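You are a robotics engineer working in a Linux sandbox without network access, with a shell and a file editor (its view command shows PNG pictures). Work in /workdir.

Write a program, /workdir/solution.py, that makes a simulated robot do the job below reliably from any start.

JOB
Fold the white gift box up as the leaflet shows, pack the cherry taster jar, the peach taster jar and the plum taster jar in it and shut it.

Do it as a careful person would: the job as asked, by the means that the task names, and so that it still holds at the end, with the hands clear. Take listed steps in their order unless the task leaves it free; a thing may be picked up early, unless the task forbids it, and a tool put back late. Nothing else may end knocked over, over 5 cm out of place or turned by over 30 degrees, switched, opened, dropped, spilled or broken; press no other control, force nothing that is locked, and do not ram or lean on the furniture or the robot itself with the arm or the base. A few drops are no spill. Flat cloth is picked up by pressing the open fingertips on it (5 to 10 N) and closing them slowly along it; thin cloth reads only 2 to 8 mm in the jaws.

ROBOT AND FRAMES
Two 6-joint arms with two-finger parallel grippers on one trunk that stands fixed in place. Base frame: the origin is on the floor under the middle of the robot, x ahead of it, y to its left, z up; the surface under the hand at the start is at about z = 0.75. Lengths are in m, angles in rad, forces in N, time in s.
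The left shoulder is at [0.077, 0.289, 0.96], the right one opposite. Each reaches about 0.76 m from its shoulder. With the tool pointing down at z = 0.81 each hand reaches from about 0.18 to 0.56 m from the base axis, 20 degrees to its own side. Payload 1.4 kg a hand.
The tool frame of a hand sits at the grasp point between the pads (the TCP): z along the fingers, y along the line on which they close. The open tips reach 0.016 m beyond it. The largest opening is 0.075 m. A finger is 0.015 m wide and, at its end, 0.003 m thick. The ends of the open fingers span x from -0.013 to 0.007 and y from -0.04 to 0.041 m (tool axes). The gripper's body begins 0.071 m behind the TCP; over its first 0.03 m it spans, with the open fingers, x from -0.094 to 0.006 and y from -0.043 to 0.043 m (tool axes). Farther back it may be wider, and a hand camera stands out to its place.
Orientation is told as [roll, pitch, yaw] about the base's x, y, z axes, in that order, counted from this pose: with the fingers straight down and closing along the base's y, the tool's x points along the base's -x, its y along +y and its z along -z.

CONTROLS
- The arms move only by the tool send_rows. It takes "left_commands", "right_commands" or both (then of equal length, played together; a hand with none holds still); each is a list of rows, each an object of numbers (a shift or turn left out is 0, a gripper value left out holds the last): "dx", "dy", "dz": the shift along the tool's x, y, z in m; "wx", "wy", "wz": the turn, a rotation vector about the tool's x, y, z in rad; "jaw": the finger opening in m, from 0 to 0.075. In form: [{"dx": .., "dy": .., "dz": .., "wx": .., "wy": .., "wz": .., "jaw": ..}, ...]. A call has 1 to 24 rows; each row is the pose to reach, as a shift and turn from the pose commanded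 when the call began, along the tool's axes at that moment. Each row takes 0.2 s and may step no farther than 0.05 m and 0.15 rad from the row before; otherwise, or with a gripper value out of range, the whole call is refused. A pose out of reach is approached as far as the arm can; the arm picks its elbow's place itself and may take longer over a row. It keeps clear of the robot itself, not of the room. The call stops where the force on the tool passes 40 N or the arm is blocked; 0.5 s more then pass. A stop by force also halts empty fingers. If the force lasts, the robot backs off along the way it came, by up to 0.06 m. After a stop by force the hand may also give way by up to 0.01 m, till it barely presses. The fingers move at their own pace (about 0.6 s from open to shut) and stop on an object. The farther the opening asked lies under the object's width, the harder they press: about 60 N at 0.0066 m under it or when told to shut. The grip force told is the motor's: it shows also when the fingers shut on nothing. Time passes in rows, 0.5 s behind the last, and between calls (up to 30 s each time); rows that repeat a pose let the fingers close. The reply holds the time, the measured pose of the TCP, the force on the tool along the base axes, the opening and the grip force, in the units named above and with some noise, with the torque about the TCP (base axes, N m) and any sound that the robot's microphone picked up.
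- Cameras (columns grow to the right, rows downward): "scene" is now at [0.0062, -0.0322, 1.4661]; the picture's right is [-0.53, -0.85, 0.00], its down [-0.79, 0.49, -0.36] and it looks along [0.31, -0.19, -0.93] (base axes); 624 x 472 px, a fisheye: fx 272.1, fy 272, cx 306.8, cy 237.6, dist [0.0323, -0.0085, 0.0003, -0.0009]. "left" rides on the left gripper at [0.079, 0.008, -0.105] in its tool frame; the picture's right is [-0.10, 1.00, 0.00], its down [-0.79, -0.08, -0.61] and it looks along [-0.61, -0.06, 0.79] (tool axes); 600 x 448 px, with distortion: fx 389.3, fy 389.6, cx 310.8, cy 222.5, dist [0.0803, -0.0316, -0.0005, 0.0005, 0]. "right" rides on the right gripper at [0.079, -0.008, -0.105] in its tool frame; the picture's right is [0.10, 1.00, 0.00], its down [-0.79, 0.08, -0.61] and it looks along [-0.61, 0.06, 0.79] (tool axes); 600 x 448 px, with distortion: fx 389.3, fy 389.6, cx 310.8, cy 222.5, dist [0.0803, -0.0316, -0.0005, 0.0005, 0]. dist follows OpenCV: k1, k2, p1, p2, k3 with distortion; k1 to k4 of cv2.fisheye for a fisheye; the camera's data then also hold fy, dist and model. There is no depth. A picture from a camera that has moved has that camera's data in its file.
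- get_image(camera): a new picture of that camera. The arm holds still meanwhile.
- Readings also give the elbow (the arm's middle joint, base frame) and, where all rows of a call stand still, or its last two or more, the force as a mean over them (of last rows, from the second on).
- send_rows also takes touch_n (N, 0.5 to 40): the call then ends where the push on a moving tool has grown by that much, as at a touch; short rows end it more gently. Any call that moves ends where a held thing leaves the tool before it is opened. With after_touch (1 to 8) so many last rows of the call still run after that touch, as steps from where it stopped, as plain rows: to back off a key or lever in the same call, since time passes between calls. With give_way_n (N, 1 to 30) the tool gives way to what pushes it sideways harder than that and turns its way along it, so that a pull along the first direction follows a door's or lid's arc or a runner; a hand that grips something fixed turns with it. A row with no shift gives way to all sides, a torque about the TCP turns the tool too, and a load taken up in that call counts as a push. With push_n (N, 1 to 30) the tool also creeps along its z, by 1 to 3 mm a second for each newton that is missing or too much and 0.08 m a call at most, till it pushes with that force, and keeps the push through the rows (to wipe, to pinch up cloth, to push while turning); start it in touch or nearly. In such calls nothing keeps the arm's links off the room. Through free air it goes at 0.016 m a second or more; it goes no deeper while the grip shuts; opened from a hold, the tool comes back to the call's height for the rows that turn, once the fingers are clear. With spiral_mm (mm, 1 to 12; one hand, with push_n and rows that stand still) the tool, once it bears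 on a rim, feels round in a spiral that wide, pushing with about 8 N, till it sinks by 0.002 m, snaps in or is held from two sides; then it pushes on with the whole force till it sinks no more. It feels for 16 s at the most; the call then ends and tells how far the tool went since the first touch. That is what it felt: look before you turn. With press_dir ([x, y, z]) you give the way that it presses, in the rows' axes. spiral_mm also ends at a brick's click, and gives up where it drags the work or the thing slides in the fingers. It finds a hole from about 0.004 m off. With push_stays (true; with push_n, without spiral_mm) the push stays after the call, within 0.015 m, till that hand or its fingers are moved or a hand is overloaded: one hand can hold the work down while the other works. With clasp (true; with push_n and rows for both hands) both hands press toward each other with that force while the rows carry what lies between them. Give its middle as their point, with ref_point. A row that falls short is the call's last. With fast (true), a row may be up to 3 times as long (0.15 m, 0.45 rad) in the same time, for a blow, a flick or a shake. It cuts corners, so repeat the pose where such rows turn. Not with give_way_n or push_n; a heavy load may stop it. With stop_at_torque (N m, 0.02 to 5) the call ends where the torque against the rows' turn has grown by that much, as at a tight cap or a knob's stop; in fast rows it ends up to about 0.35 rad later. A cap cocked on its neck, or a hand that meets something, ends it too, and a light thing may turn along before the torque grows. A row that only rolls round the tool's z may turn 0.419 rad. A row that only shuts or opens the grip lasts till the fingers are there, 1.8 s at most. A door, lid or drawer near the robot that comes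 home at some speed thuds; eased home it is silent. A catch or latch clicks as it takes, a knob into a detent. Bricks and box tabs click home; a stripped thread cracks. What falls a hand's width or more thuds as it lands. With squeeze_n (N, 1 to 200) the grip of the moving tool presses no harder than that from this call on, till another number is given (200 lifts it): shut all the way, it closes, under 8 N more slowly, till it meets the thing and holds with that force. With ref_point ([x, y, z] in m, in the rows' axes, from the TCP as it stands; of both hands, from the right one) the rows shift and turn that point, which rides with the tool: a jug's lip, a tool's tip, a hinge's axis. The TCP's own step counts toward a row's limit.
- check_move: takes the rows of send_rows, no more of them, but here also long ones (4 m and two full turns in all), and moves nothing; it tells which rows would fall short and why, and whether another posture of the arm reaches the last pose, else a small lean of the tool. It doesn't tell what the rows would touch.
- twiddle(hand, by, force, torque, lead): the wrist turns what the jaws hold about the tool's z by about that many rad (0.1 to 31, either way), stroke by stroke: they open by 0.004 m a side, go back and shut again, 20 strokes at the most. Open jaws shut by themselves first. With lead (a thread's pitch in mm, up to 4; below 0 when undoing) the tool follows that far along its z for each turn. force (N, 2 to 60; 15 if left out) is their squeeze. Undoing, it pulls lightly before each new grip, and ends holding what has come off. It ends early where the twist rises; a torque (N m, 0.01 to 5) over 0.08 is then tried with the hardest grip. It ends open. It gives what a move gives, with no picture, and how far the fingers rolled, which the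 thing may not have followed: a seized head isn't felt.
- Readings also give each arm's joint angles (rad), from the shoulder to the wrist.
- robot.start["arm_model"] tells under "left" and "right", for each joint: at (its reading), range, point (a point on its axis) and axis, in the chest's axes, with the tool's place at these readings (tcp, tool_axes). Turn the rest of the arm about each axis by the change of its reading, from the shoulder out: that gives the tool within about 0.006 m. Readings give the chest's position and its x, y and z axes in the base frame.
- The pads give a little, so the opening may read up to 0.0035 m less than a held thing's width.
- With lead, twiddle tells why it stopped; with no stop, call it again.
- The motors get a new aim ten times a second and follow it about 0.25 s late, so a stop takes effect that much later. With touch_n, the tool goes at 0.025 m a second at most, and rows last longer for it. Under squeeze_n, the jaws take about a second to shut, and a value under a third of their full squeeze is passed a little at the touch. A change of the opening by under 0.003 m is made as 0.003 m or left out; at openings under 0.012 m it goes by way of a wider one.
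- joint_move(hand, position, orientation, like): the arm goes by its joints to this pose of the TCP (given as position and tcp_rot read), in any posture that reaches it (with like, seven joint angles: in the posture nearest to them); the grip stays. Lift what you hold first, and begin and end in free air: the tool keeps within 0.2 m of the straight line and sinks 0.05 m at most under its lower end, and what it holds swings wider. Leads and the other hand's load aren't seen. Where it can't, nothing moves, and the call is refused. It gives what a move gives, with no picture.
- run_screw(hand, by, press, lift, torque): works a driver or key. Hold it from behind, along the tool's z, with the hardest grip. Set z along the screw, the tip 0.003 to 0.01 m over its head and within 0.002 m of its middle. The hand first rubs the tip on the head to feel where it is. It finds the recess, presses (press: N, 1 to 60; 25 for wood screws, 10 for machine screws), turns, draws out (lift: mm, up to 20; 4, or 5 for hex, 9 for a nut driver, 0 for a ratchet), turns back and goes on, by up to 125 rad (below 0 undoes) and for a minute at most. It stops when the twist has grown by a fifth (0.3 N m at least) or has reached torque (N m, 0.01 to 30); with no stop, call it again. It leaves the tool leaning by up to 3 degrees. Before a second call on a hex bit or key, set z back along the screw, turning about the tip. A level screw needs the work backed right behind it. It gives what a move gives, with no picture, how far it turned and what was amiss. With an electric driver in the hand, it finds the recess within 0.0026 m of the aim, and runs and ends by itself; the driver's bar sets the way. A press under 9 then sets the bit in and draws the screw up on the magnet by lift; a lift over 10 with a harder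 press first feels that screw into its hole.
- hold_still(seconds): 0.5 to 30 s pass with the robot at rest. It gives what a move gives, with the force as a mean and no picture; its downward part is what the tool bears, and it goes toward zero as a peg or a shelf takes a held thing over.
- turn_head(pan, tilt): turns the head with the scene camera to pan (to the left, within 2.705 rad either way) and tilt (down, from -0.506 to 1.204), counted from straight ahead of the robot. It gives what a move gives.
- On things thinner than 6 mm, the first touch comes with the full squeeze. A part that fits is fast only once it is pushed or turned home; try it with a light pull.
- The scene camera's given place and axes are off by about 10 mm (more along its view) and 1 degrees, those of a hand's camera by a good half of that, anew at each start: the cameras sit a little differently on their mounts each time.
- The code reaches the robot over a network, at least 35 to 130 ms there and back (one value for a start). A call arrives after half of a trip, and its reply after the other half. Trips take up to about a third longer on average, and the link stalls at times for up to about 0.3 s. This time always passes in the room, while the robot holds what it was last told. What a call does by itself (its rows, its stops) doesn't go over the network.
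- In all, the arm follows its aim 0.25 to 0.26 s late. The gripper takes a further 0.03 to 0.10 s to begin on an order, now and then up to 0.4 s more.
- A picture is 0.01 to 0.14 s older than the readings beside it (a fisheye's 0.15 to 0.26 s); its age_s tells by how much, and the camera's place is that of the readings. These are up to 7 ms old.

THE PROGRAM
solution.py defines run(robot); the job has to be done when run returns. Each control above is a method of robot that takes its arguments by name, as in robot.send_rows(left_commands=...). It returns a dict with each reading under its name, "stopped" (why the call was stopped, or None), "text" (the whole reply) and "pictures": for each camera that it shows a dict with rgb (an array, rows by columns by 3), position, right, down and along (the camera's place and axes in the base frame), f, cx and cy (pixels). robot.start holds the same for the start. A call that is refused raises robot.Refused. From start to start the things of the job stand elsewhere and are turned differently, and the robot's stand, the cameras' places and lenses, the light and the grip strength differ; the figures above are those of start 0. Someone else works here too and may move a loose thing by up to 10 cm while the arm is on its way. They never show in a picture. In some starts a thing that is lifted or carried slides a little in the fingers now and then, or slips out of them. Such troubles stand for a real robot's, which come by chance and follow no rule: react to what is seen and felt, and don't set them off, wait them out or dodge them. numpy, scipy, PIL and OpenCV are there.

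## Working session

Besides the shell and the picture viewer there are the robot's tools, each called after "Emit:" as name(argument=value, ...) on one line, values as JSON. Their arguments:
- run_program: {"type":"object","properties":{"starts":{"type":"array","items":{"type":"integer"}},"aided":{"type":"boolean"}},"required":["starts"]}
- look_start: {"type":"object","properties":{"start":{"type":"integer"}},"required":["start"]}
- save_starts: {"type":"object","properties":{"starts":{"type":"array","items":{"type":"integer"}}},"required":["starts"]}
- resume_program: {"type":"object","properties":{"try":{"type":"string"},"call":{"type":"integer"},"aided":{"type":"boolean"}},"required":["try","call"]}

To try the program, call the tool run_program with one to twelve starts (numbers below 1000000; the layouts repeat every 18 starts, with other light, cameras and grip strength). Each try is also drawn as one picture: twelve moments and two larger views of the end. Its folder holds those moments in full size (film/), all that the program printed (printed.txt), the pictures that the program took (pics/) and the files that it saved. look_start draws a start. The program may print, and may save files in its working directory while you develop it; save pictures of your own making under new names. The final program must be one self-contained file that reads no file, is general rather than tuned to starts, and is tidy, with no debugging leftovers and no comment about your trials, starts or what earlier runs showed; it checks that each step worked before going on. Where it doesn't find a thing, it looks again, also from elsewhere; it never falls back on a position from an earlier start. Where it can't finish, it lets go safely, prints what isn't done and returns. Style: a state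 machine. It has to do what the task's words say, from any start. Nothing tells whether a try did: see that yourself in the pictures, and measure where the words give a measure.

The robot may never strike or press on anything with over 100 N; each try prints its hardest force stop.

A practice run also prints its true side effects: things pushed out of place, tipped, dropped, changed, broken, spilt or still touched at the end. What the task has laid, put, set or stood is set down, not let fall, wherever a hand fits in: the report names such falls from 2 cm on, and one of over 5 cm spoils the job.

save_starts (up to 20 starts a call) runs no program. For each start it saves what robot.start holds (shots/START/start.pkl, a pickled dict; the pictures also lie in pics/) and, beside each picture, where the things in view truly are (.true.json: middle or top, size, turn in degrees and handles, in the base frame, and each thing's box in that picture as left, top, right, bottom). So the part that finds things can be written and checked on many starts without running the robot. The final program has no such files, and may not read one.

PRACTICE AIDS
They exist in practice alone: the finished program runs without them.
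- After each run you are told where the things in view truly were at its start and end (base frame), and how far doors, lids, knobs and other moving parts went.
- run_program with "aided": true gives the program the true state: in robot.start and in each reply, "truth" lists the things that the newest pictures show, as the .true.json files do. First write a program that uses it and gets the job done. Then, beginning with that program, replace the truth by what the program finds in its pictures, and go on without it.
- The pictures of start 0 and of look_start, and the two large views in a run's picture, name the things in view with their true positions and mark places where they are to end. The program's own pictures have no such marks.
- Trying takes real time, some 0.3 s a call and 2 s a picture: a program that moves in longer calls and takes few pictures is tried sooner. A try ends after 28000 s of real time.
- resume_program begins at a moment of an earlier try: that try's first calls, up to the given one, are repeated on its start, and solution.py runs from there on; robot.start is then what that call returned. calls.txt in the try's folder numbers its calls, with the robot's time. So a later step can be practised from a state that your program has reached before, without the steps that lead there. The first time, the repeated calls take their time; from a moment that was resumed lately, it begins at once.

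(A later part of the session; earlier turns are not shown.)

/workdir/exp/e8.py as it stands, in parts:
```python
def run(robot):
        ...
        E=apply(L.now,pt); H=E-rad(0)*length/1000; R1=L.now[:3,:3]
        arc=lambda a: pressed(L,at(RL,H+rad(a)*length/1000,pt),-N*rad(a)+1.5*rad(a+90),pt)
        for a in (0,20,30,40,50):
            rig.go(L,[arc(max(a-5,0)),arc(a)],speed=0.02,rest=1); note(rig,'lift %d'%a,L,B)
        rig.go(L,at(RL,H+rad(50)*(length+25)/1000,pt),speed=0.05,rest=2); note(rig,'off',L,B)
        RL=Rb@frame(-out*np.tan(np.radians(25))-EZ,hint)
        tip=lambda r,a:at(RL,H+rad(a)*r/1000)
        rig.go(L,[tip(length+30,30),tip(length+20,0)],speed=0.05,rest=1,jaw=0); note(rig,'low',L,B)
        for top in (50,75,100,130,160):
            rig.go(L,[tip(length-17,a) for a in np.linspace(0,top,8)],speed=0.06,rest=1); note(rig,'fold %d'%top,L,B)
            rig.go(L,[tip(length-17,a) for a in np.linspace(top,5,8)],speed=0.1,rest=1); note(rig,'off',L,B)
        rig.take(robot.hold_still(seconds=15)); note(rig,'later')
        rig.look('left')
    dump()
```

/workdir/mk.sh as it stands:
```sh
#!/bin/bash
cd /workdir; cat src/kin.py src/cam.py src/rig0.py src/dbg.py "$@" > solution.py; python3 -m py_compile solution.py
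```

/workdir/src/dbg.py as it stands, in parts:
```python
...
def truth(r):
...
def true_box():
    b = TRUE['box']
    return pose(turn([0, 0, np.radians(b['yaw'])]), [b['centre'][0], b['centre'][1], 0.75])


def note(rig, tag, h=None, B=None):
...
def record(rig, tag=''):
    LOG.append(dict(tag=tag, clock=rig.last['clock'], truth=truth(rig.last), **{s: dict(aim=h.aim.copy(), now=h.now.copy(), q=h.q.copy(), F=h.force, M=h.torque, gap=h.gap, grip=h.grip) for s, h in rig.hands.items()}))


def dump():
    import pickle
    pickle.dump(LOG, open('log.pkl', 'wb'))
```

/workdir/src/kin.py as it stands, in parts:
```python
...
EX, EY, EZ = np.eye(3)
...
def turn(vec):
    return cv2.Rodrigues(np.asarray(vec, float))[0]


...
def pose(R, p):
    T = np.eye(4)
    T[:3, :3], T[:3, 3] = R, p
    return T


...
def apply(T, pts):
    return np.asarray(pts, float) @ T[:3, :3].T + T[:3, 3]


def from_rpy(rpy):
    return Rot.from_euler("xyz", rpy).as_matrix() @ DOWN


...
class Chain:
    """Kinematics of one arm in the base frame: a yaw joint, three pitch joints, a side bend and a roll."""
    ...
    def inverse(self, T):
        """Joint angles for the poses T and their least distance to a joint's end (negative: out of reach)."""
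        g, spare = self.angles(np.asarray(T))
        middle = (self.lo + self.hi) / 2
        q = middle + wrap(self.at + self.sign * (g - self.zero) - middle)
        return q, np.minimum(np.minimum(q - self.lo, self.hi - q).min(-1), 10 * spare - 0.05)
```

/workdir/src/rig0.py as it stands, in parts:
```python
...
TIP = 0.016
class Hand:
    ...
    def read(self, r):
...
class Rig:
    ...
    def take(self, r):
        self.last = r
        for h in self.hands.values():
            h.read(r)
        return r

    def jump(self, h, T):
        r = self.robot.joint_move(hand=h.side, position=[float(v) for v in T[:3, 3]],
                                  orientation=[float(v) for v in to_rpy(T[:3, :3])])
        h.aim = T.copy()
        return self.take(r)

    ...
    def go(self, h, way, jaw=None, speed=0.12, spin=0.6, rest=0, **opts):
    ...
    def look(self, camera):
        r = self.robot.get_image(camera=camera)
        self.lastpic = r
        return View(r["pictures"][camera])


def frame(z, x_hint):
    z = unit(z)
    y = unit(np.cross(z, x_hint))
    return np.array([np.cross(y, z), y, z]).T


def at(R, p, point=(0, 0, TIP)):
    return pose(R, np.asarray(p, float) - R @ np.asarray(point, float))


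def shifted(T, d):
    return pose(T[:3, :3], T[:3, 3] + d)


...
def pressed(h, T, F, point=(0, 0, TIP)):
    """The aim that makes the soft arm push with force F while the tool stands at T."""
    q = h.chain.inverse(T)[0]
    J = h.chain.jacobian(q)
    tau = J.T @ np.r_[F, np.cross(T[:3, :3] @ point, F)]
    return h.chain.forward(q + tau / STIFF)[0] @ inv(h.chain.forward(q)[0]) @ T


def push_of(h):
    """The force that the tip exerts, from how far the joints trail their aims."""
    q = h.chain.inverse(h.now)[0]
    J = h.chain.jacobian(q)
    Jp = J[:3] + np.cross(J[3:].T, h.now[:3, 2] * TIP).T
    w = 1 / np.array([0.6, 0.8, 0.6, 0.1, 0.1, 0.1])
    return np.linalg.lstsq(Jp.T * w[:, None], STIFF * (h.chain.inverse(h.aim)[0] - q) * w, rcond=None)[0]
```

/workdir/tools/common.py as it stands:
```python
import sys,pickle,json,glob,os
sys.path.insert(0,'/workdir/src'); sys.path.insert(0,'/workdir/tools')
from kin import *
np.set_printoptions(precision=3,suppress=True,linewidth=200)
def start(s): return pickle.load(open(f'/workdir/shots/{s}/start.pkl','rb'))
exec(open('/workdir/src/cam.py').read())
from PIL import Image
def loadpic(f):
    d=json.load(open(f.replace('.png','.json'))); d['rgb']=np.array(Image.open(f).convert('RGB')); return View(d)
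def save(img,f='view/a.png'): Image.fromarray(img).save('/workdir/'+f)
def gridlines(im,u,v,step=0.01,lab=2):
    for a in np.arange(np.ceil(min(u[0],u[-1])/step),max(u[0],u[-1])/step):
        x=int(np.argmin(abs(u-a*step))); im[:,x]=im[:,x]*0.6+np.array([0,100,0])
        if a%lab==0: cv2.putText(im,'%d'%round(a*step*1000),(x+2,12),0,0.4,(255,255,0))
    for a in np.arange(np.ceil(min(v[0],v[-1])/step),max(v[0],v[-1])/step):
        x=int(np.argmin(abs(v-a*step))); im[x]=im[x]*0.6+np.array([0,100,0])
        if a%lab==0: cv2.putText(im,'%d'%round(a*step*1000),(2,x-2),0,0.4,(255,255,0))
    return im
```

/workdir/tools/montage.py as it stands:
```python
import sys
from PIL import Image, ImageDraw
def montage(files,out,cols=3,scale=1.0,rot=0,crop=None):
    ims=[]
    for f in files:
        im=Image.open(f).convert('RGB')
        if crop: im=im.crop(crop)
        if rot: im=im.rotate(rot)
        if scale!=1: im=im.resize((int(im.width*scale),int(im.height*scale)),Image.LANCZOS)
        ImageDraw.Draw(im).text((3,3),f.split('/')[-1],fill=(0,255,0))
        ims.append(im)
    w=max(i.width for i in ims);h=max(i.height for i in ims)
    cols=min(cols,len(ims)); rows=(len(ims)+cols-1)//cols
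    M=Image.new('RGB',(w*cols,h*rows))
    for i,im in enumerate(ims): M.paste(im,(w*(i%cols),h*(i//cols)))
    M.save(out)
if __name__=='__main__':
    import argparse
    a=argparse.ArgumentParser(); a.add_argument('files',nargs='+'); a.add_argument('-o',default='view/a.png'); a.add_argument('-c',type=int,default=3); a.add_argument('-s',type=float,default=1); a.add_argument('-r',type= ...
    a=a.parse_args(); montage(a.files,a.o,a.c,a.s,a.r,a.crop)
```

Emit:
run_program(starts=[15], aided=true)

```text
start 15: the program ran to its end; ended at 60 s after 30 calls; force stops 0; side effects: jam box is still touched; jam box front is still touched; picture: runs/017_start15/film.png
truly, at the start (base frame, m): white gift box middle [0.421, 0.098, 0.751], turned -106.0 degrees; cherry taster jar middle [0.325, -0.253, 0.773], turned -69.0 degrees; white gift box inside top [0.425, 0.097, 0.753], turned -106.0 degrees; peach taster jar middle [0.4, -0.225, 0.773], turned -69.0 degrees; plum taster jar middle [0.475, -0.196, 0.773], turned -69.0 degrees; white gift box right front ear middle [0.312, 0.013, 0.751], turned to -0.0 degrees (shut 90.0, open 0.0); taster jar tray middle [0.4, -0.225, 0.755], turned -69.0 degrees; white gift box front wall middle [0.342, 0.121, 0.751], turned to 0.0 degrees (shut 90.0, open 0.0); white gift box right inner wall middle [0.367, -0.085, 0.751], turned to -0.0 degrees (shut 90.0, open 0.0); white gift box right outer wall middle [0.386, -0.021, 0.751], turned to -0.0 degrees (shut 90.0, open 0.0); white gift box right wall top middle [0.376, -0.053, 0.751], turned to -0.0 degrees (shut 90.0, open 0.0); white gift box right back ear middle [0.466, -0.033, 0.751], turned to 0.0 degrees (shut 90.0, open 0.0); white gift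 box left front ear middle [0.375, 0.229, 0.751], turned to -0.0 degrees (shut 90.0, open 0.0); white gift box back wall middle [0.5, 0.075, 0.751], turned to -0.0 degrees (shut 90.0, open 0.0); white gift box left outer wall middle [0.456, 0.217, 0.751], turned to -0.0 degrees (shut 90.0, open 0.0); white gift box right lid wing middle [0.547, -0.048, 0.751], turned to 0.0 degrees (shut 90.0, open 0.0)
truly, at the end (base frame, m): white gift box middle [0.42, 0.097, 0.752], turned -106.0 degrees; cherry taster jar middle [0.325, -0.253, 0.773], turned -69.0 degrees; white gift box inside top [0.424, 0.095, 0.753], turned -106.0 degrees; peach taster jar middle [0.4, -0.225, 0.773], turned -69.0 degrees; plum taster jar middle [0.475, -0.196, 0.773], turned -69.0 degrees; white gift box left front ear middle [0.369, 0.208, 0.774], turned to 81.9 degrees (shut 90.0, open 0.0); white gift box right front ear middle [0.311, 0.011, 0.752], turned to 0.0 degrees (shut 90.0, open 0.0); white gift box right outer wall middle [0.385, -0.023, 0.752], turned to 0.0 degrees (shut 90.0, open 0.0); white gift box left outer wall middle [0.455, 0.216, 0.752], turned to 0.0 degrees (shut 90.0, open 0.0); white gift box front wall middle [0.341, 0.119, 0.751], turned to -0.0 degrees (shut 90.0, open 0.0); white gift box left wall top middle [0.464, 0.248, 0.752], turned to -0.0 degrees (shut 90.0, open 0.0); white gift box right wall top middle [0.376, -0.055, 0.752], turned to -0.0 degrees (shut 90.0, open 0.0); white gift box left inner wall middle [0.473, 0.28, 0.752], turned to -0.0 degrees (shut 90.0, open 0.0); white gift box right inner wall middle [0.366, -0.087, 0.752], turned to -0.0 degrees (shut 90.0, open 0.0); white gift box right back ear middle [0.466, -0.034, 0.752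], turned to 0.0 degrees (shut 90.0, open 0.0); white gift box back wall middle [0.499, 0.074, 0.752], turned to -0.0 degrees (shut 90.0, open 0.0)
truly, parts that move: white gift box right front ear turns from 90 (shut) to 0 (open) degrees: -0 at the start, -0 to -0 on the way, 0 at the end; white gift box front wall turns from 90 (shut) to 0 (open) degrees: 0 at the start, 0 to 0 on the way, -0 at the end; white gift box right inner wall turns from 90 (shut) to 0 (open) degrees: -0 at the start, -0 to -0 on the way, -0 at the end; white gift box right outer wall turns from 90 (shut) to 0 (open) degrees: -0 at the start, -0 to -0 on the way, 0 at the end; white gift box right wall top turns from 90 (shut) to 0 (open) degrees: -0 at the start, -0 to -0 on the way, -0 at the end; white gift box right back ear turns from 90 (shut) to 0 (open) degrees: 0 at the start, 0 to 0 on the way, 0 at the end; white gift box left front ear turns from 90 (shut) to 0 (open) degrees: -0 at the start, -0 to 159.8 on the way, 81.9 at the end; white gift box back wall turns from 90 (shut) to 0 (open) degrees: -0 at the start, -0 to -0 on the way, -0 at the end
  9.9 hold tip [ 71.7 -48.7   1.3] push [ -0.    0.2 -22.1] F [  2  -2 -20] |  box(0.421 0.098 0.752 y-106 t0) 
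 13.8 down tip [-129.6  -73.9    2.8] push [ 0.5 -0.1 -4.2] F [ 1 -1 -4] |  
 16.6 edge tip [-113.3  -76.1    4. ] push [ 9.6 -0.1 -2.1] F [10 -2 -1] |  
 18.0 lift 0 tip [-112.7  -76.2    4.3] push [9.6 0.  0.7] F [12  0  1] |  
 19.4 lift 20 tip [-110.5  -76.5   14.8] push [ 9.5 -0.1  0.8] F [11  0  0] | lfe=13 box(0.420 0.097 0.752 y-106 t0) 
 20.6 lift 30 tip [-109.2  -76.4   19.4] push [ 9.7 -0.   0.2] F [ 9  0 -1] | lfe=19 
 21.6 lift 40 tip [-106.3  -76.4   26.9] push [ 9.5 -0.  -1.6] F [ 8  3 -3] | lfe=30 
 22.6 lift 50 tip [-102.5  -75.7   32.5] push [ 9. -0. -3.] F [ 9  0 -4] | lfe=38 
 24.8 off tip [-112.   -76.7   56.9] push [-0.2  0.   1. ] F [-1  2  1] | lfe=17 
 27.4 low tip [-153.4  -74.8    2.1] push [ 0.6  0.1 -1.2] F [ 0 -1 -1] | lfe=17 
 29.4 fold 50 tip [-119.3  -72.9   22.2] push [ 3.1  0.  -1.9] F [ 5 -1 -2] | lfe=46 
 30.6 off tip [-130.2  -72.9    4.7] push [ 3.6  0.2 -2.4] F [ 3  1 -1] | lfe=22 
 32.2 fold 75 tip [-103.7  -73.3   28.5] push [ 2.6  0.1 -1.4] F [ 3 -2 -1] | lfe=69 
 33.4 off tip [-119.1  -78.1    4.1] push [ 1.3  0.5 -0. ] F [ 1  0 -1] | lfe=45 
 35.2 fold 100 tip [-87.7 -77.1  26.1] push [1.  0.1 1. ] F [ 2 -2  0] | lfe=96 
 36.6 off tip [-115.2  -79.3    3.1] push [0.  0.4 1.1] F [-1  2  0] | lfe=52 
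 38.6 fold 130 tip [-72.  -76.1  21.4] push [ 1.1  0.1 -0.1] F [ 2 -1  0] | lfe=134 
 40.2 off tip [-115.1  -80.4    5.2] push [0.1 0.5 0.4] F [-1  1 -1] | lfe=67 
 42.6 fold 160 tip [-62.5 -74.6  13.1] push [ 1.6 -0.  -1.8] F [ 2  0 -2] | lfe=159 
 44.4 off tip [-113.4  -77.9    3.2] push [-0.4  0.2  0.8] F [0 1 0] | lfe=81 
 60.0 later  | lfe=81
```

```bash
cd /workdir && python3 - <<'E'
s=open('exp/e8.py').read()
i=s.index("        for top in (50,75")
s=s[:i]+'''        def cyc(top,wait=0,extra=None):
            rig.go(L,[tip(length-17,a) for a in np.linspace(0,top,8)]+(extra or []),speed=0.06,rest=1)
            if wait: rig.take(robot.hold_still(seconds=wait))
            a0=truth(rig.last)['lfe']['now']; f=push_of(L)[2]
            rig.go(L,[tip(length-17,a) for a in np.linspace(top,5,8)]+[tip(length+20,0)],speed=0.1,rest=1)
            record(rig); print('fold',top,'wait',wait,a0,'->',truth(rig.last)['lfe']['now'],'fz %.1f'%f)
        cyc(70); cyc(100); cyc(100); cyc(100); cyc(100,25); cyc(100); cyc(140); cyc(140,25)
        E=tip(length-17,172)
        cyc(165,0,[E,pressed(L,E,[0,0,-5])]); cyc(165,0,[E,pressed(L,E,[0,0,-15])]); cyc(165,25,[E,pressed(L,E,[0,0,-15])])
        rig.take(robot.hold_still(seconds=30)); note(rig,'later')
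        rig.go(L,[tip(length+30,30),tip(length+30,90),tip(length+30,120),tip(length-10,130)])
        for low in (60,20,5):
            rig.go(L,[tip(length-10,a) for a in np.linspace(130,low,8)],speed=0.06,rest=1); a0=truth(rig.last)['lfe']['now']
            rig.go(L,[tip(length-10,a) for a in np.linspace(low,130,8)],speed=0.1,rest=1); print('back',a0,'->',truth(rig.last)['lfe']['now'])
    dump()
'''
open('exp/e9.py','w').write(s)
E
./mk.sh exp/e9.py
```

```text
(no output)
```

Emit:
run_program(starts=[15], aided=true)

```text
start 15: the program ran to its end; ended at 200 s after 51 calls; force stops 0; side effects: jam box is still touched; jam box front is still touched; picture: runs/018_start15/film.png
truly, at the start (base frame, m): white gift box middle [0.421, 0.098, 0.751], turned -106.0 degrees; cherry taster jar middle [0.325, -0.253, 0.773], turned -69.0 degrees; white gift box inside top [0.425, 0.097, 0.753], turned -106.0 degrees; peach taster jar middle [0.4, -0.225, 0.773], turned -69.0 degrees; plum taster jar middle [0.475, -0.196, 0.773], turned -69.0 degrees; white gift box right front ear middle [0.312, 0.013, 0.751], turned to -0.0 degrees (shut 90.0, open 0.0); taster jar tray middle [0.4, -0.225, 0.755], turned -69.0 degrees; white gift box front wall middle [0.342, 0.121, 0.751], turned to 0.0 degrees (shut 90.0, open 0.0); white gift box right inner wall middle [0.367, -0.085, 0.751], turned to -0.0 degrees (shut 90.0, open 0.0); white gift box right outer wall middle [0.386, -0.021, 0.751], turned to -0.0 degrees (shut 90.0, open 0.0); white gift box right wall top middle [0.376, -0.053, 0.751], turned to -0.0 degrees (shut 90.0, open 0.0); white gift box right back ear middle [0.466, -0.033, 0.751], turned to 0.0 degrees (shut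 90.0, open 0.0); white gift box left front ear middle [0.375, 0.229, 0.751], turned to -0.0 degrees (shut 90.0, open 0.0); white gift box back wall middle [0.5, 0.075, 0.751], turned to -0.0 degrees (shut 90.0, open 0.0); white gift box left outer wall middle [0.456, 0.217, 0.751], turned to -0.0 degrees (shut 90.0, open 0.0); white gift box right lid wing middle [0.547, -0.048, 0.751], turned to 0.0 degrees (shut 90.0, open 0.0)
truly, at the end (base frame, m): white gift box middle [0.42, 0.096, 0.752], turned -106.0 degrees; cherry taster jar middle [0.325, -0.253, 0.773], turned -69.0 degrees; white gift box inside top [0.424, 0.095, 0.753], turned -106.0 degrees; peach taster jar middle [0.4, -0.225, 0.773], turned -69.0 degrees; plum taster jar middle [0.475, -0.196, 0.773], turned -69.0 degrees; white gift box left front ear middle [0.372, 0.223, 0.765], turned to 36.4 degrees (shut 90.0, open 0.0); white gift box right front ear middle [0.311, 0.011, 0.752], turned to 0.0 degrees (shut 90.0, open 0.0); white gift box right outer wall middle [0.385, -0.023, 0.752], turned to 0.0 degrees (shut 90.0, open 0.0); white gift box front wall middle [0.341, 0.119, 0.751], turned to -0.0 degrees (shut 90.0, open 0.0); white gift box right wall top middle [0.376, -0.055, 0.752], turned to -0.0 degrees (shut 90.0, open 0.0); white gift box left outer wall middle [0.454, 0.216, 0.752], turned to -0.0 degrees (shut 90.0, open 0.0); white gift box left wall top middle [0.464, 0.248, 0.752], turned to -0.0 degrees (shut 90.0, open 0.0); white gift box right inner wall middle [0.367, -0.087, 0.752], turned to -0.0 degrees (shut 90.0, open 0.0); white gift box right back ear middle [0.466, -0.034, 0.752], turned to 0.0 degrees (shut 90.0, open 0.0); white gift box back wall middle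 [0.499, 0.074, 0.752], turned to -0.0 degrees (shut 90.0, open 0.0); white gift box left inner wall middle [0.473, 0.28, 0.752], turned to -0.0 degrees (shut 90.0, open 0.0)
truly, parts that move: white gift box right front ear turns from 90 (shut) to 0 (open) degrees: -0 at the start, -0 to -0 on the way, 0 at the end; white gift box front wall turns from 90 (shut) to 0 (open) degrees: 0 at the start, 0 to 0 on the way, -0 at the end; white gift box right inner wall turns from 90 (shut) to 0 (open) degrees: -0 at the start, -0 to -0 on the way, -0 at the end; white gift box right outer wall turns from 90 (shut) to 0 (open) degrees: -0 at the start, -0 to -0 on the way, 0 at the end; white gift box right wall top turns from 90 (shut) to 0 (open) degrees: -0 at the start, -0 to -0 on the way, -0 at the end; white gift box right back ear turns from 90 (shut) to 0 (open) degrees: 0 at the start, 0 to 0 on the way, 0 at the end; white gift box left front ear turns from 90 (shut) to 0 (open) degrees: -0 at the start, -0 to 172 on the way, 36.4 at the end; white gift box back wall turns from 90 (shut) to 0 (open) degrees: -0 at the start, -0 to -0 on the way, -0 at the end
  9.9 hold tip [ 70.8 -48.5   1.7] push [  0.2   0.2 -21.8] F [  1  -2 -20] |  box(0.421 0.098 0.752 y-106 t0) 
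 13.8 down tip [-129.3  -74.2    2.6] push [ 0.4 -0.1 -3.7] F [ 0  2 -4] |  
 16.6 edge tip [-113.4  -75.4    3.9] push [ 9.6 -0.1 -2.5] F [11  1 -1] |  
 18.0 lift 0 tip [-113.1  -75.3    4.3] push [9.6 0.  0.7] F [10  1  1] |  
 19.4 lift 20 tip [-110.   -76.2   16.1] push [ 9.6 -0.1  0.5] F [10 -1  0] | lfe=14 box(0.420 0.097 0.752 y-106 t0) 
 20.6 lift 30 tip [-108.8  -76.3   19.8] push [ 9.6 -0.1  0.6] F [10  1 -1] | lfe=20 
 21.6 lift 40 tip [-106.1  -76.6   26.7] push [ 9.5  0.  -1.1] F [ 9  0 -1] | lfe=29 
 22.6 lift 50 tip [-102.6  -75.3   32.2] push [ 9.   0.  -3.2] F [ 8  0 -4] | lfe=37 
 24.8 off tip [-112.5  -75.3   57.7] push [-0.   0.1 -0. ] F [ 0 -2  2] | lfe=16 box(0.420 0.096 0.752 y-106 t0) 
 27.4 low tip [-154.   -74.2    2.7] push [ 0.7  0.  -1.4] F [ 0 -1 -2] | lfe=16 
fold 70 wait 0 67.1 -> 31.2 fz -0.3
fold 100 wait 0 94.9 -> 46.5 fz 0.1
fold 100 wait 0 97.7 -> 49.2 fz 0.4
fold 100 wait 0 98.3 -> 51.3 fz -0.0
fold 100 wait 25 100.5 -> 58.7 fz 0.4
fold 100 wait 0 100.5 -> 58.7 fz -0.5
fold 140 wait 0 139.5 -> 70.7 fz -1.8
fold 140 wait 25 144.2 -> 86.1 fz -0.4
fold 165 wait 0 172.0 -> 93.4 fz -6.7
fold 165 wait 0 172.0 -> 98.2 fz -17.0
fold 165 wait 25 172.0 -> 103.7 fz -17.3
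186.6 later  | lfe=103 
back 58.0 -> 83.7
back 19.5 -> 51.2
back 4.9 -> 36.4
```

```bash
cd /workdir && cat > exp/e10.py <<'E'
def run(robot):
    rig=Rig(robot); L,R=rig.left,rig.right
    rig.take(robot.turn_head(pan=0.6,tilt=1.2))
    truth(robot.start)
    B=true_box(); Rb=B[:3,:3]
    P=lambda x,y,z: apply(B,np.array([x,y,z])/1000)
    for F,d,w in ((6,[0,0.05,0],0),(14,[0,-0.05,0],0),(8,[0,0,0],0.5),(8,[0,0,0],-0.3)):
        RL=Rb@frame(-EZ,[0,-1,0])
        T=at(RL,P(-20,0,3))
        rig.go(L,shifted(T,[0,0,0.02]),jaw=0.075)
        rig.go(L,[T,pressed(L,T,[0,0,-F])],speed=0.05,rest=1); note(rig,'press',L,B)
        A=L.aim; rig.go(L,pose(turn([0,0,w])@A[:3,:3],A[:3,3]+d),speed=0.05,spin=0.4,rest=1); note(rig,'drag',L,B)
        rig.go(L,[L.now,shifted(L.now,[0,0,0.03])]); rig.look('left'); truth(rig.lastpic); B=true_box(); Rb=B[:3,:3]
    rig.jump(L,pose(from_rpy([0,0,0]),[0.30,0.35,0.95]))
    RR=Rb@frame([-0.45,0.0,-1],[1,0,0])
    T=at(RR,P(-10,10,3))
    rig.jump(R,shifted(T,[0,0,0.08])); rig.go(R,shifted(T,[0,0,0.015]),jaw=0.07)
    rig.go(R,[T,pressed(R,T,[0,0,-18])],speed=0.05,rest=1)
    rig.go(R,pressed(R,R.now,Rb@[0,-4,-26]),speed=0.05,rest=1); note(rig,'hold',R,B)
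    for name,hinge,out,length,hint,tilt,N in (('front',[-35,-51.5,1.5],[0,-1,0],61,[-1,0,0],15,15),):
        out=np.array(out,float); hinge=np.array(hinge); ax=Rb@np.cross(out,EZ)
        RL=Rb@frame(-out*np.tan(np.radians(tilt))-EZ,hint); jaw=0.03
        pt=np.array([0,-np.sign(RL[2,1])*jaw/2,TIP])
        rad=lambda a: Rb@(out*np.cos(np.radians(a))+EZ*np.sin(np.radians(a)))
        T=at(RL,P(*hinge)+rad(0)*(length+12)/1000-[0,0,0.0015],pt)
        rig.jump(L,shifted(T,[0,0,0.06])); rig.go(L,shifted(T,[0,0,0.02]),jaw=jaw); rig.look('scene')
        rig.go(L,[shifted(T,[0,0,0.01]),T,pressed(L,T,[0,0,-4],pt)],speed=0.04,rest=1); note(rig,'down',L,B)
        z=apply(L.now,pt)[2]
        E=P(*hinge)+rad(0)*length/1000; E[2]=z
        T=at(RL,E,pt)
        rig.go(L,[pressed(L,T,-2*EZ-2*rad(0),pt),pressed(L,T,-2*EZ-N*rad(0),pt)],speed=0.03,rest=1); note(rig,'edge',L,B)
        E=apply(L.now,pt); H=E-rad(0)*length/1000; R1=L.now[:3,:3]
        arc=lambda a: pressed(L,at(RL,H+rad(a)*length/1000,pt),-N*rad(a)+3*rad(a+90),pt)
        for a in (0,10,20,30,40):
            rig.go(L,[arc(max(a-5,0)),arc(a)],speed=0.02,rest=1); note(rig,'lift %d'%a,L,B)
        rig.go(L,at(RL,H+rad(40)*(length+25)/1000,pt),speed=0.05,rest=2); note(rig,'off',L,B)
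    dump()
E
./mk.sh exp/e10.py
```

```text
(no output)
```

Emit:
run_program(starts=[15], aided=true)

```text
start 15: the program ran to its end; ended at 54 s after 38 calls; force stops 0; side effects: jam box is still touched; picture: runs/019_start15/film.png
truly, at the start (base frame, m): white gift box middle [0.421, 0.098, 0.751], turned -106.0 degrees; cherry taster jar middle [0.325, -0.253, 0.773], turned -69.0 degrees; white gift box inside top [0.425, 0.097, 0.753], turned -106.0 degrees; peach taster jar middle [0.4, -0.225, 0.773], turned -69.0 degrees; plum taster jar middle [0.475, -0.196, 0.773], turned -69.0 degrees; white gift box right front ear middle [0.312, 0.013, 0.751], turned to -0.0 degrees (shut 90.0, open 0.0); taster jar tray middle [0.4, -0.225, 0.755], turned -69.0 degrees; white gift box front wall middle [0.342, 0.121, 0.751], turned to 0.0 degrees (shut 90.0, open 0.0); white gift box right inner wall middle [0.367, -0.085, 0.751], turned to -0.0 degrees (shut 90.0, open 0.0); white gift box right outer wall middle [0.386, -0.021, 0.751], turned to -0.0 degrees (shut 90.0, open 0.0); white gift box right wall top middle [0.376, -0.053, 0.751], turned to -0.0 degrees (shut 90.0, open 0.0); white gift box right back ear middle [0.466, -0.033, 0.751], turned to 0.0 degrees (shut 90.0, open 0.0); white gift box left front ear middle [0.375, 0.229, 0.751], turned to -0.0 degrees (shut 90.0, open 0.0); white gift box back wall middle [0.5, 0.075, 0.751], turned to -0.0 degrees (shut 90.0, open 0.0); white gift box left outer wall middle [0.456, 0.217, 0.751], turned to -0.0 degrees (shut 90.0, open 0.0); white gift box right lid wing middle [0.547, -0.048, 0.751], turned to 0.0 degrees (shut 90.0, open 0.0)
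truly, at the end (base frame, m): white gift box middle [0.422, 0.116, 0.752], turned -107.0 degrees; white gift box inside top [0.425, 0.115, 0.753], turned -107.0 degrees; white gift box back wall middle [0.5, 0.091, 0.752], turned to -0.0 degrees (shut 90.0, open 0.0); white gift box front wall middle [0.344, 0.14, 0.752], turned to 0.0 degrees (shut 90.0, open 0.0); white gift box left front ear middle [0.378, 0.247, 0.752], turned to 0.0 degrees (shut 90.0, open 0.0); white gift box left outer wall middle [0.459, 0.234, 0.752], turned to 0.0 degrees (shut 90.0, open 0.0); white gift box left back ear middle [0.532, 0.199, 0.752], turned to 0.0 degrees (shut 90.0, open 0.0); white gift box right outer wall middle [0.385, -0.003, 0.752], turned to 0.0 degrees (shut 90.0, open 0.0); white gift box right back ear middle [0.465, -0.016, 0.752], turned to 0.0 degrees (shut 90.0, open 0.0); white gift box right front ear middle [0.311, 0.032, 0.752], turned to 0.0 degrees (shut 90.0, open 0.0); white gift box left wall top middle [0.469, 0.266, 0.752], turned to -0.0 degrees (shut 90.0, open 0.0); white gift box lid middle [0.577, 0.067, 0.752], turned to 0.0 degrees (shut 90.0, open 0.0); white gift box right wall top middle [0.375, -0.035, 0.752], turned to -0.0 degrees (shut 90.0, open 0.0); white gift box left lid wing middle [0.608, 0.167, 0.752], turned to 0.0 degrees (shut 90.0, open 0.0); white gift box left inner wall middle [0.478, 0.298, 0.752], turned to -0.0 degrees (shut 90.0, open 0.0); white gift box right lid wing middle [0.546, -0.032, 0.752], turned to 0.0 degrees (shut 90.0, open 0.0)
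truly, parts that move: white gift box right front ear turns from 90 (shut) to 0 (open) degrees: -0 at the start, -0 to -0 on the way, 0 at the end; white gift box front wall turns from 90 (shut) to 0 (open) degrees: 0 at the start, 0 to 0 on the way, 0 at the end; white gift box right inner wall turns from 90 (shut) to 0 (open) degrees: -0 at the start, -0 to -0 on the way, -0 at the end; white gift box right outer wall turns from 90 (shut) to 0 (open) degrees: -0 at the start, -0 to -0 on the way, 0 at the end; white gift box right wall top turns from 90 (shut) to 0 (open) degrees: -0 at the start, -0 to -0 on the way, -0 at the end; white gift box right back ear turns from 90 (shut) to 0 (open) degrees: 0 at the start, 0 to 0 on the way, 0 at the end; white gift box left front ear turns from 90 (shut) to 0 (open) degrees: -0 at the start, -0 to -0 on the way, 0 at the end; white gift box back wall turns from 90 (shut) to 0 (open) degrees: -0 at the start, -0 to -0 on the way, -0 at the end
  6.3 press tip [-19.1   1.8   3.9] push [-0.2 -0.1 -6.6] F [-1 -3 -6] |  box(0.421 0.098 0.751 y-106 t0) 
  8.3 drag tip [-58.2  -4.7   3.2] push [-1.6 -0.8 -6. ] F [-2 -4 -6] |  box(0.423 0.130 0.751 y-108 t0) 
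 12.4 press tip [-20.2  -0.1   2.8] push [ -0.3  -0.  -13.5] F [  1   6 -13] |  box(0.422 0.130 0.751 y-108 t0) 
 14.2 drag tip [-2.2  4.2  6.4] push [  3.6   0.7 -13.8] F [  6   3 -15] |  box(0.421 0.116 0.751 y-107 t0) 
 18.3 press tip [-20.9  -0.7   3.9] push [ 0.1 -0.1 -7.5] F [ 0 -2 -9] |  
 20.5 drag tip [-15.5 -16.2   3.8] push [-0.3  1.6 -8.8] F [ 0  2 -9] |  box(0.422 0.116 0.751 y-107 t0) 
 25.2 press tip [-21.   -0.7   3.8] push [-0.   0.1 -8.4] F [ 1  5 -8] |  
 26.8 drag tip [-19.1  10.3   3.8] push [-1.1 -0.7 -7.9] F [-1 -5 -6] |  
 38.0 hold tip [-11.4   6.    7.6] push [0. 0. 0.] F [ 1  0 -2] |  stopped in row 8 (right hand): the arm was blocked (hand on something outside); the commanded pose is now the measured one
 42.8 down tip [ -35.  -116.     1.4] push [-0.3  0.6 -3.2] F [-1  0 -3] |  box(0.422 0.116 0.752 y-107 t0) 
 46.8 edge tip [-26.4 -58.9  21. ] push [-0.8 12.  -2.5] F [0 0 1] |  left hand out of reach, approached as far as the arm can: row 1 (row 1: the arm would meet the other arm; short by 0.006 m and 0.017 rad)
 47.6 lift 0 tip [-26.4 -58.9  21. ] push [ 1.   2.8 14.4] F [0 1 2] |  left hand out of reach, approached as far as the arm can: row 1 (row 1: the arm would meet the other arm; short by 0.004 m and 0.0 rad)
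 48.6 lift 10 tip [-26.4 -58.9  21. ] push [ 2.6 -2.2 21.2] F [-1  0  1] |  left hand out of reach, approached as far as the arm can: row 2 (row 2: the arm would meet the other arm; short by 0.004 m and 0.017 rad)
 49.6 lift 20 tip [-26.3 -58.9  21.3] push [ 4.  -6.8 26.5] F [-1 -1  1] |  left hand out of reach, approached as far as the arm can: row 2 (row 2: the arm would meet the other arm; short by 0.005 m and 0.035 rad)
 50.4 lift 30 tip [-26.3 -58.9  21.3] push [  5.2 -11.3  30.6] F [-1 -1  2] |  left hand out of reach, approached as far as the arm can: row 1 (row 1: the arm would meet the other arm; short by 0.003 m and 0.035 rad)
 51.2 lift 40 tip [-26.3 -58.9  21.3] push [  6.  -15.3  33.2] F [-1  0  2] |  left hand out of reach, approached as far as the arm can: row 1 (row 1: the arm would meet the other arm; short by 0.003 m and 0.017 rad)
 54.4 off tip [ -41.9 -160.9   17.9] push [15.  -9.4 66.6] F [ 0 -2  2] |
```

```bash
cd /workdir && for d in runs/00[2-9]*; do echo $d $(ls $d/pics/*.png | wc -l) $(ls $d | tr '\n' ' '); done; ls tools view; python3 - <<'E'
import pickle,numpy as np,sys,glob
sys.path.insert(0,'tools')
from common import *
for f in sorted(glob.glob('runs/*/log.pkl')):
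    L=pickle.load(open(f,'rb')); s=int(f.split('start')[1].split('/')[0]); st=start(s%18)
    for side in ('left','right'):
        ch=Chain(st,side); best=(0,)
        for e in L:
            h=e[side]; d=np.linalg.norm(h['aim'][:3,3]-h['now'][:3,3])
            if np.linalg.norm(h['F'])>7 and d>best[0] and d<0.075: best=(round(d,3),e['tag'],np.round(ch.inverse(h['aim'])[0]-ch.inverse(h['now'])[0],2),np.round(h['F']))
        if best[0]>0.03: print(f[5:8],side,*best)
E
grep -n "blocked" -r runs/*/printed.txt | cut -c1-150; tail -5 runs/019_start15/calls.txt | cut -c1-400
```

```text
runs/002_start1 11 calls.txt film film.png pics printed.txt solution.py
runs/003_start1 13 T.json calls.txt film film.png pics printed.txt solution.py
runs/004_start16 15 calls.txt film film.png pics printed.txt solution.py
runs/005_start16 12 calls.txt film film.png log.json pics printed.txt solution.py
runs/006_start16 12 calls.txt film film.png log.json pics printed.txt solution.py
runs/007_start14 4 calls.txt film film.png pics printed.txt solution.py
runs/008_start10 16 calls.txt film film.png pics printed.txt solution.py
runs/009_start14 14 calls.txt film film.png pics printed.txt solution.py
tools:
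common.py
montage.py
outline.py
plan_view.py

view:
a.png
b.png
scenes0.png
scenes1.png
scenes2.png
011 left 0.034 edge [ 0.02  0.02  0.02  0.06 -0.09  0.03] [3. 8. 2.]
014 left 0.054 turn 48 0.0536 0.1 [-0.01  0.21 -0.21  0.02 -0.03 -0.09] [-22.  10.  20.]
014 right 0.047 hold [-0.    0.05  0.03  0.05  0.02 -0.  ] [-5. -2.  9.]
015 left 0.032 lift 0 [ 0.03  0.    0.02  0.04 -0.12  0.03] [2. 7. 1.]
016 left 0.04 lift 30 [ 0.02  0.   -0.01 -0.08 -0.14  0.05] [-1.  8.  3.]
017 left 0.047 lift 0 [ 0.05 -0.    0.01  0.04 -0.17  0.06] [ 3. 11. -1.]
018 left 0.047 lift 0 [ 0.05 -0.    0.01  0.04 -0.17  0.06] [ 2. 10. -1.]
019 left 0.045 drag [ 0.04  0.07  0.02 -0.1  -0.05  0.04] [-1.  6. 15.]
runs/012_start1/printed.txt:1: 10.1 hold tip [62.7  9.1 16.2] push [0. 0. 0.] F [-1 -1 -1] |  box(0.389 0.212 0.752 y-102 t0) stops so far: 1 stopped 
runs/019_start15/printed.txt:9: 38.0 hold tip [-11.4   6.    7.6] push [0. 0. 0.] F [ 1  0 -2] |  stopped in row 8 (right hand): the arm was blocked (
34 48.6 s send_rows
35 49.6 s send_rows
36 50.4 s send_rows
37 51.2 s send_rows
38 54.4 s send_rows
```

```bash
cd /workdir && cat runs/008_start10/calls.txt | head -40; sed -n '/^def run/,$p' runs/009_start14/solution.py; python3 tools/montage.py runs/009_start14/pics/0[0-9][1-9]*.png runs/008_start10/pics/0[0-9][1-9]*.png -c 6 -s 0.5
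```

```text
1 1.2 s turn_head
2 2.5 s joint_move
3 2.6 s get_image
4 3.9 s joint_move
5 5.1 s send_rows
6 7.8 s send_rows
7 9.0 s send_rows
8 10.6 s joint_move
9 11.8 s send_rows
10 12.0 s get_image
11 12.1 s get_image
12 13.2 s send_rows
13 14.7 s send_rows
14 16.1 s send_rows
15 17.6 s send_rows
16 19.0 s send_rows
17 20.4 s send_rows
18 20.6 s get_image
19 21.8 s send_rows
20 23.0 s send_rows
21 24.5 s send_rows
22 25.9 s send_rows
23 27.7 s send_rows
24 31.4 s hold_still
25 34.0 s send_rows
26 36.0 s send_rows
27 39.7 s hold_still
28 42.7 s send_rows
29 45.2 s send_rows
30 48.8 s hold_still
31 52.0 s send_rows
32 54.6 s send_rows
33 58.3 s hold_still
34 58.4 s get_image
35 58.6 s get_image
36 59.8 s send_rows
37 60.8 s joint_move
38 62.0 s send_rows
39 62.2 s get_image
40 62.3 s get_image
def run(robot):
    rig=Rig(robot); L,R=rig.left,rig.right
    rig.take(robot.turn_head(pan=0.2,tilt=1.2))
    rig.jump(L,pose(from_rpy([0,0,0]),[0.25,0.42,0.95]))
    rig.look('scene'); print(angles(rig.lastpic))
    B=true_box(); Rb=B[:3,:3]
    P=lambda x,y,z: apply(B,np.array([x,y,z])/1000)
    RL=Rb@frame([0.5,0,-1],[-1,0,0])
    T=at(RL,P(-20,0,40))
    rig.jump(L,shifted(T,[0,0,0.05])); rig.go(L,T,jaw=0)
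    rig.go(L,at(RL,P(-20,0,-8)),speed=0.04,rest=2); note(rig,'press',L,B)
    RR=Rb@frame([-np.cos(1.0),0,-np.sin(1.0)],[0,-1,0])
    sgn=-np.sign(RR[2,1]); jaw=0.02
    pt=[0,sgn*jaw/2,TIP]
    for name,Y,edge,hinge in (('ear',-80,136,90),('side',0,222,93)):
        T=at(RR,P(edge+15,Y,30),pt); print('ik',R.chain.inverse(T),sgn)
        rig.jump(R,shifted(T,[0,0,0.05])); rig.go(R,T,jaw=jaw); rig.look('right')
        rig.go(R,at(RR,P(edge+15,Y,-8),pt),speed=0.04,rest=2); note(rig,'touch',R,B)
        z0=apply(inv(B)@R.now,pt)[2]*1000; print('z0',z0)
        for x in (8,2,-3,-8,-13):
            rig.go(R,at(RR,P(edge+x,Y,z0-7),pt),speed=0.02,rest=2); note(rig,'slide',R,B)
        rig.look('right')
        rad=edge-13-hinge
        if name=='ear':
            arcs=[(10,20,40,60),(90,),(120,),(150,)]
        else:
            rig.go(R,at(RR,P(edge-20,Y,z0+8),pt),speed=0.04,rest=2); note(rig,'up',R,B)
            rig.go(R,at(RR,P(edge-45,Y,z0+10),pt),speed=0.04,rest=2); note(rig,'up',R,B)
            rig.go(R,at(RR,P(edge-75,Y,z0+10),pt),speed=0.04,rest=2); note(rig,'up',R,B)
            rig.look('scene');rig.look('right')
            rad=48; arcs=[(30,60),(90,)]
        for arc in arcs:
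            for a in arc:
                a=np.radians(a)
                rig.go(R,at(RR,P(hinge+rad*np.cos(a),Y,z0+rad*np.sin(a)),pt),speed=0.04,rest=2); note(rig,'arc',R,B)
            rig.go(R,at(RR,P(hinge+rad+25,Y,z0+max(20,rad*np.sin(a))),pt),speed=0.06,rest=2); note(rig,'back',R,B)
            rig.take(robot.hold_still(seconds=3)); note(rig,'later')
        rig.look('scene');rig.look('right')
        rig.go(R,shifted(R.aim,[0,0,0.07]))
```

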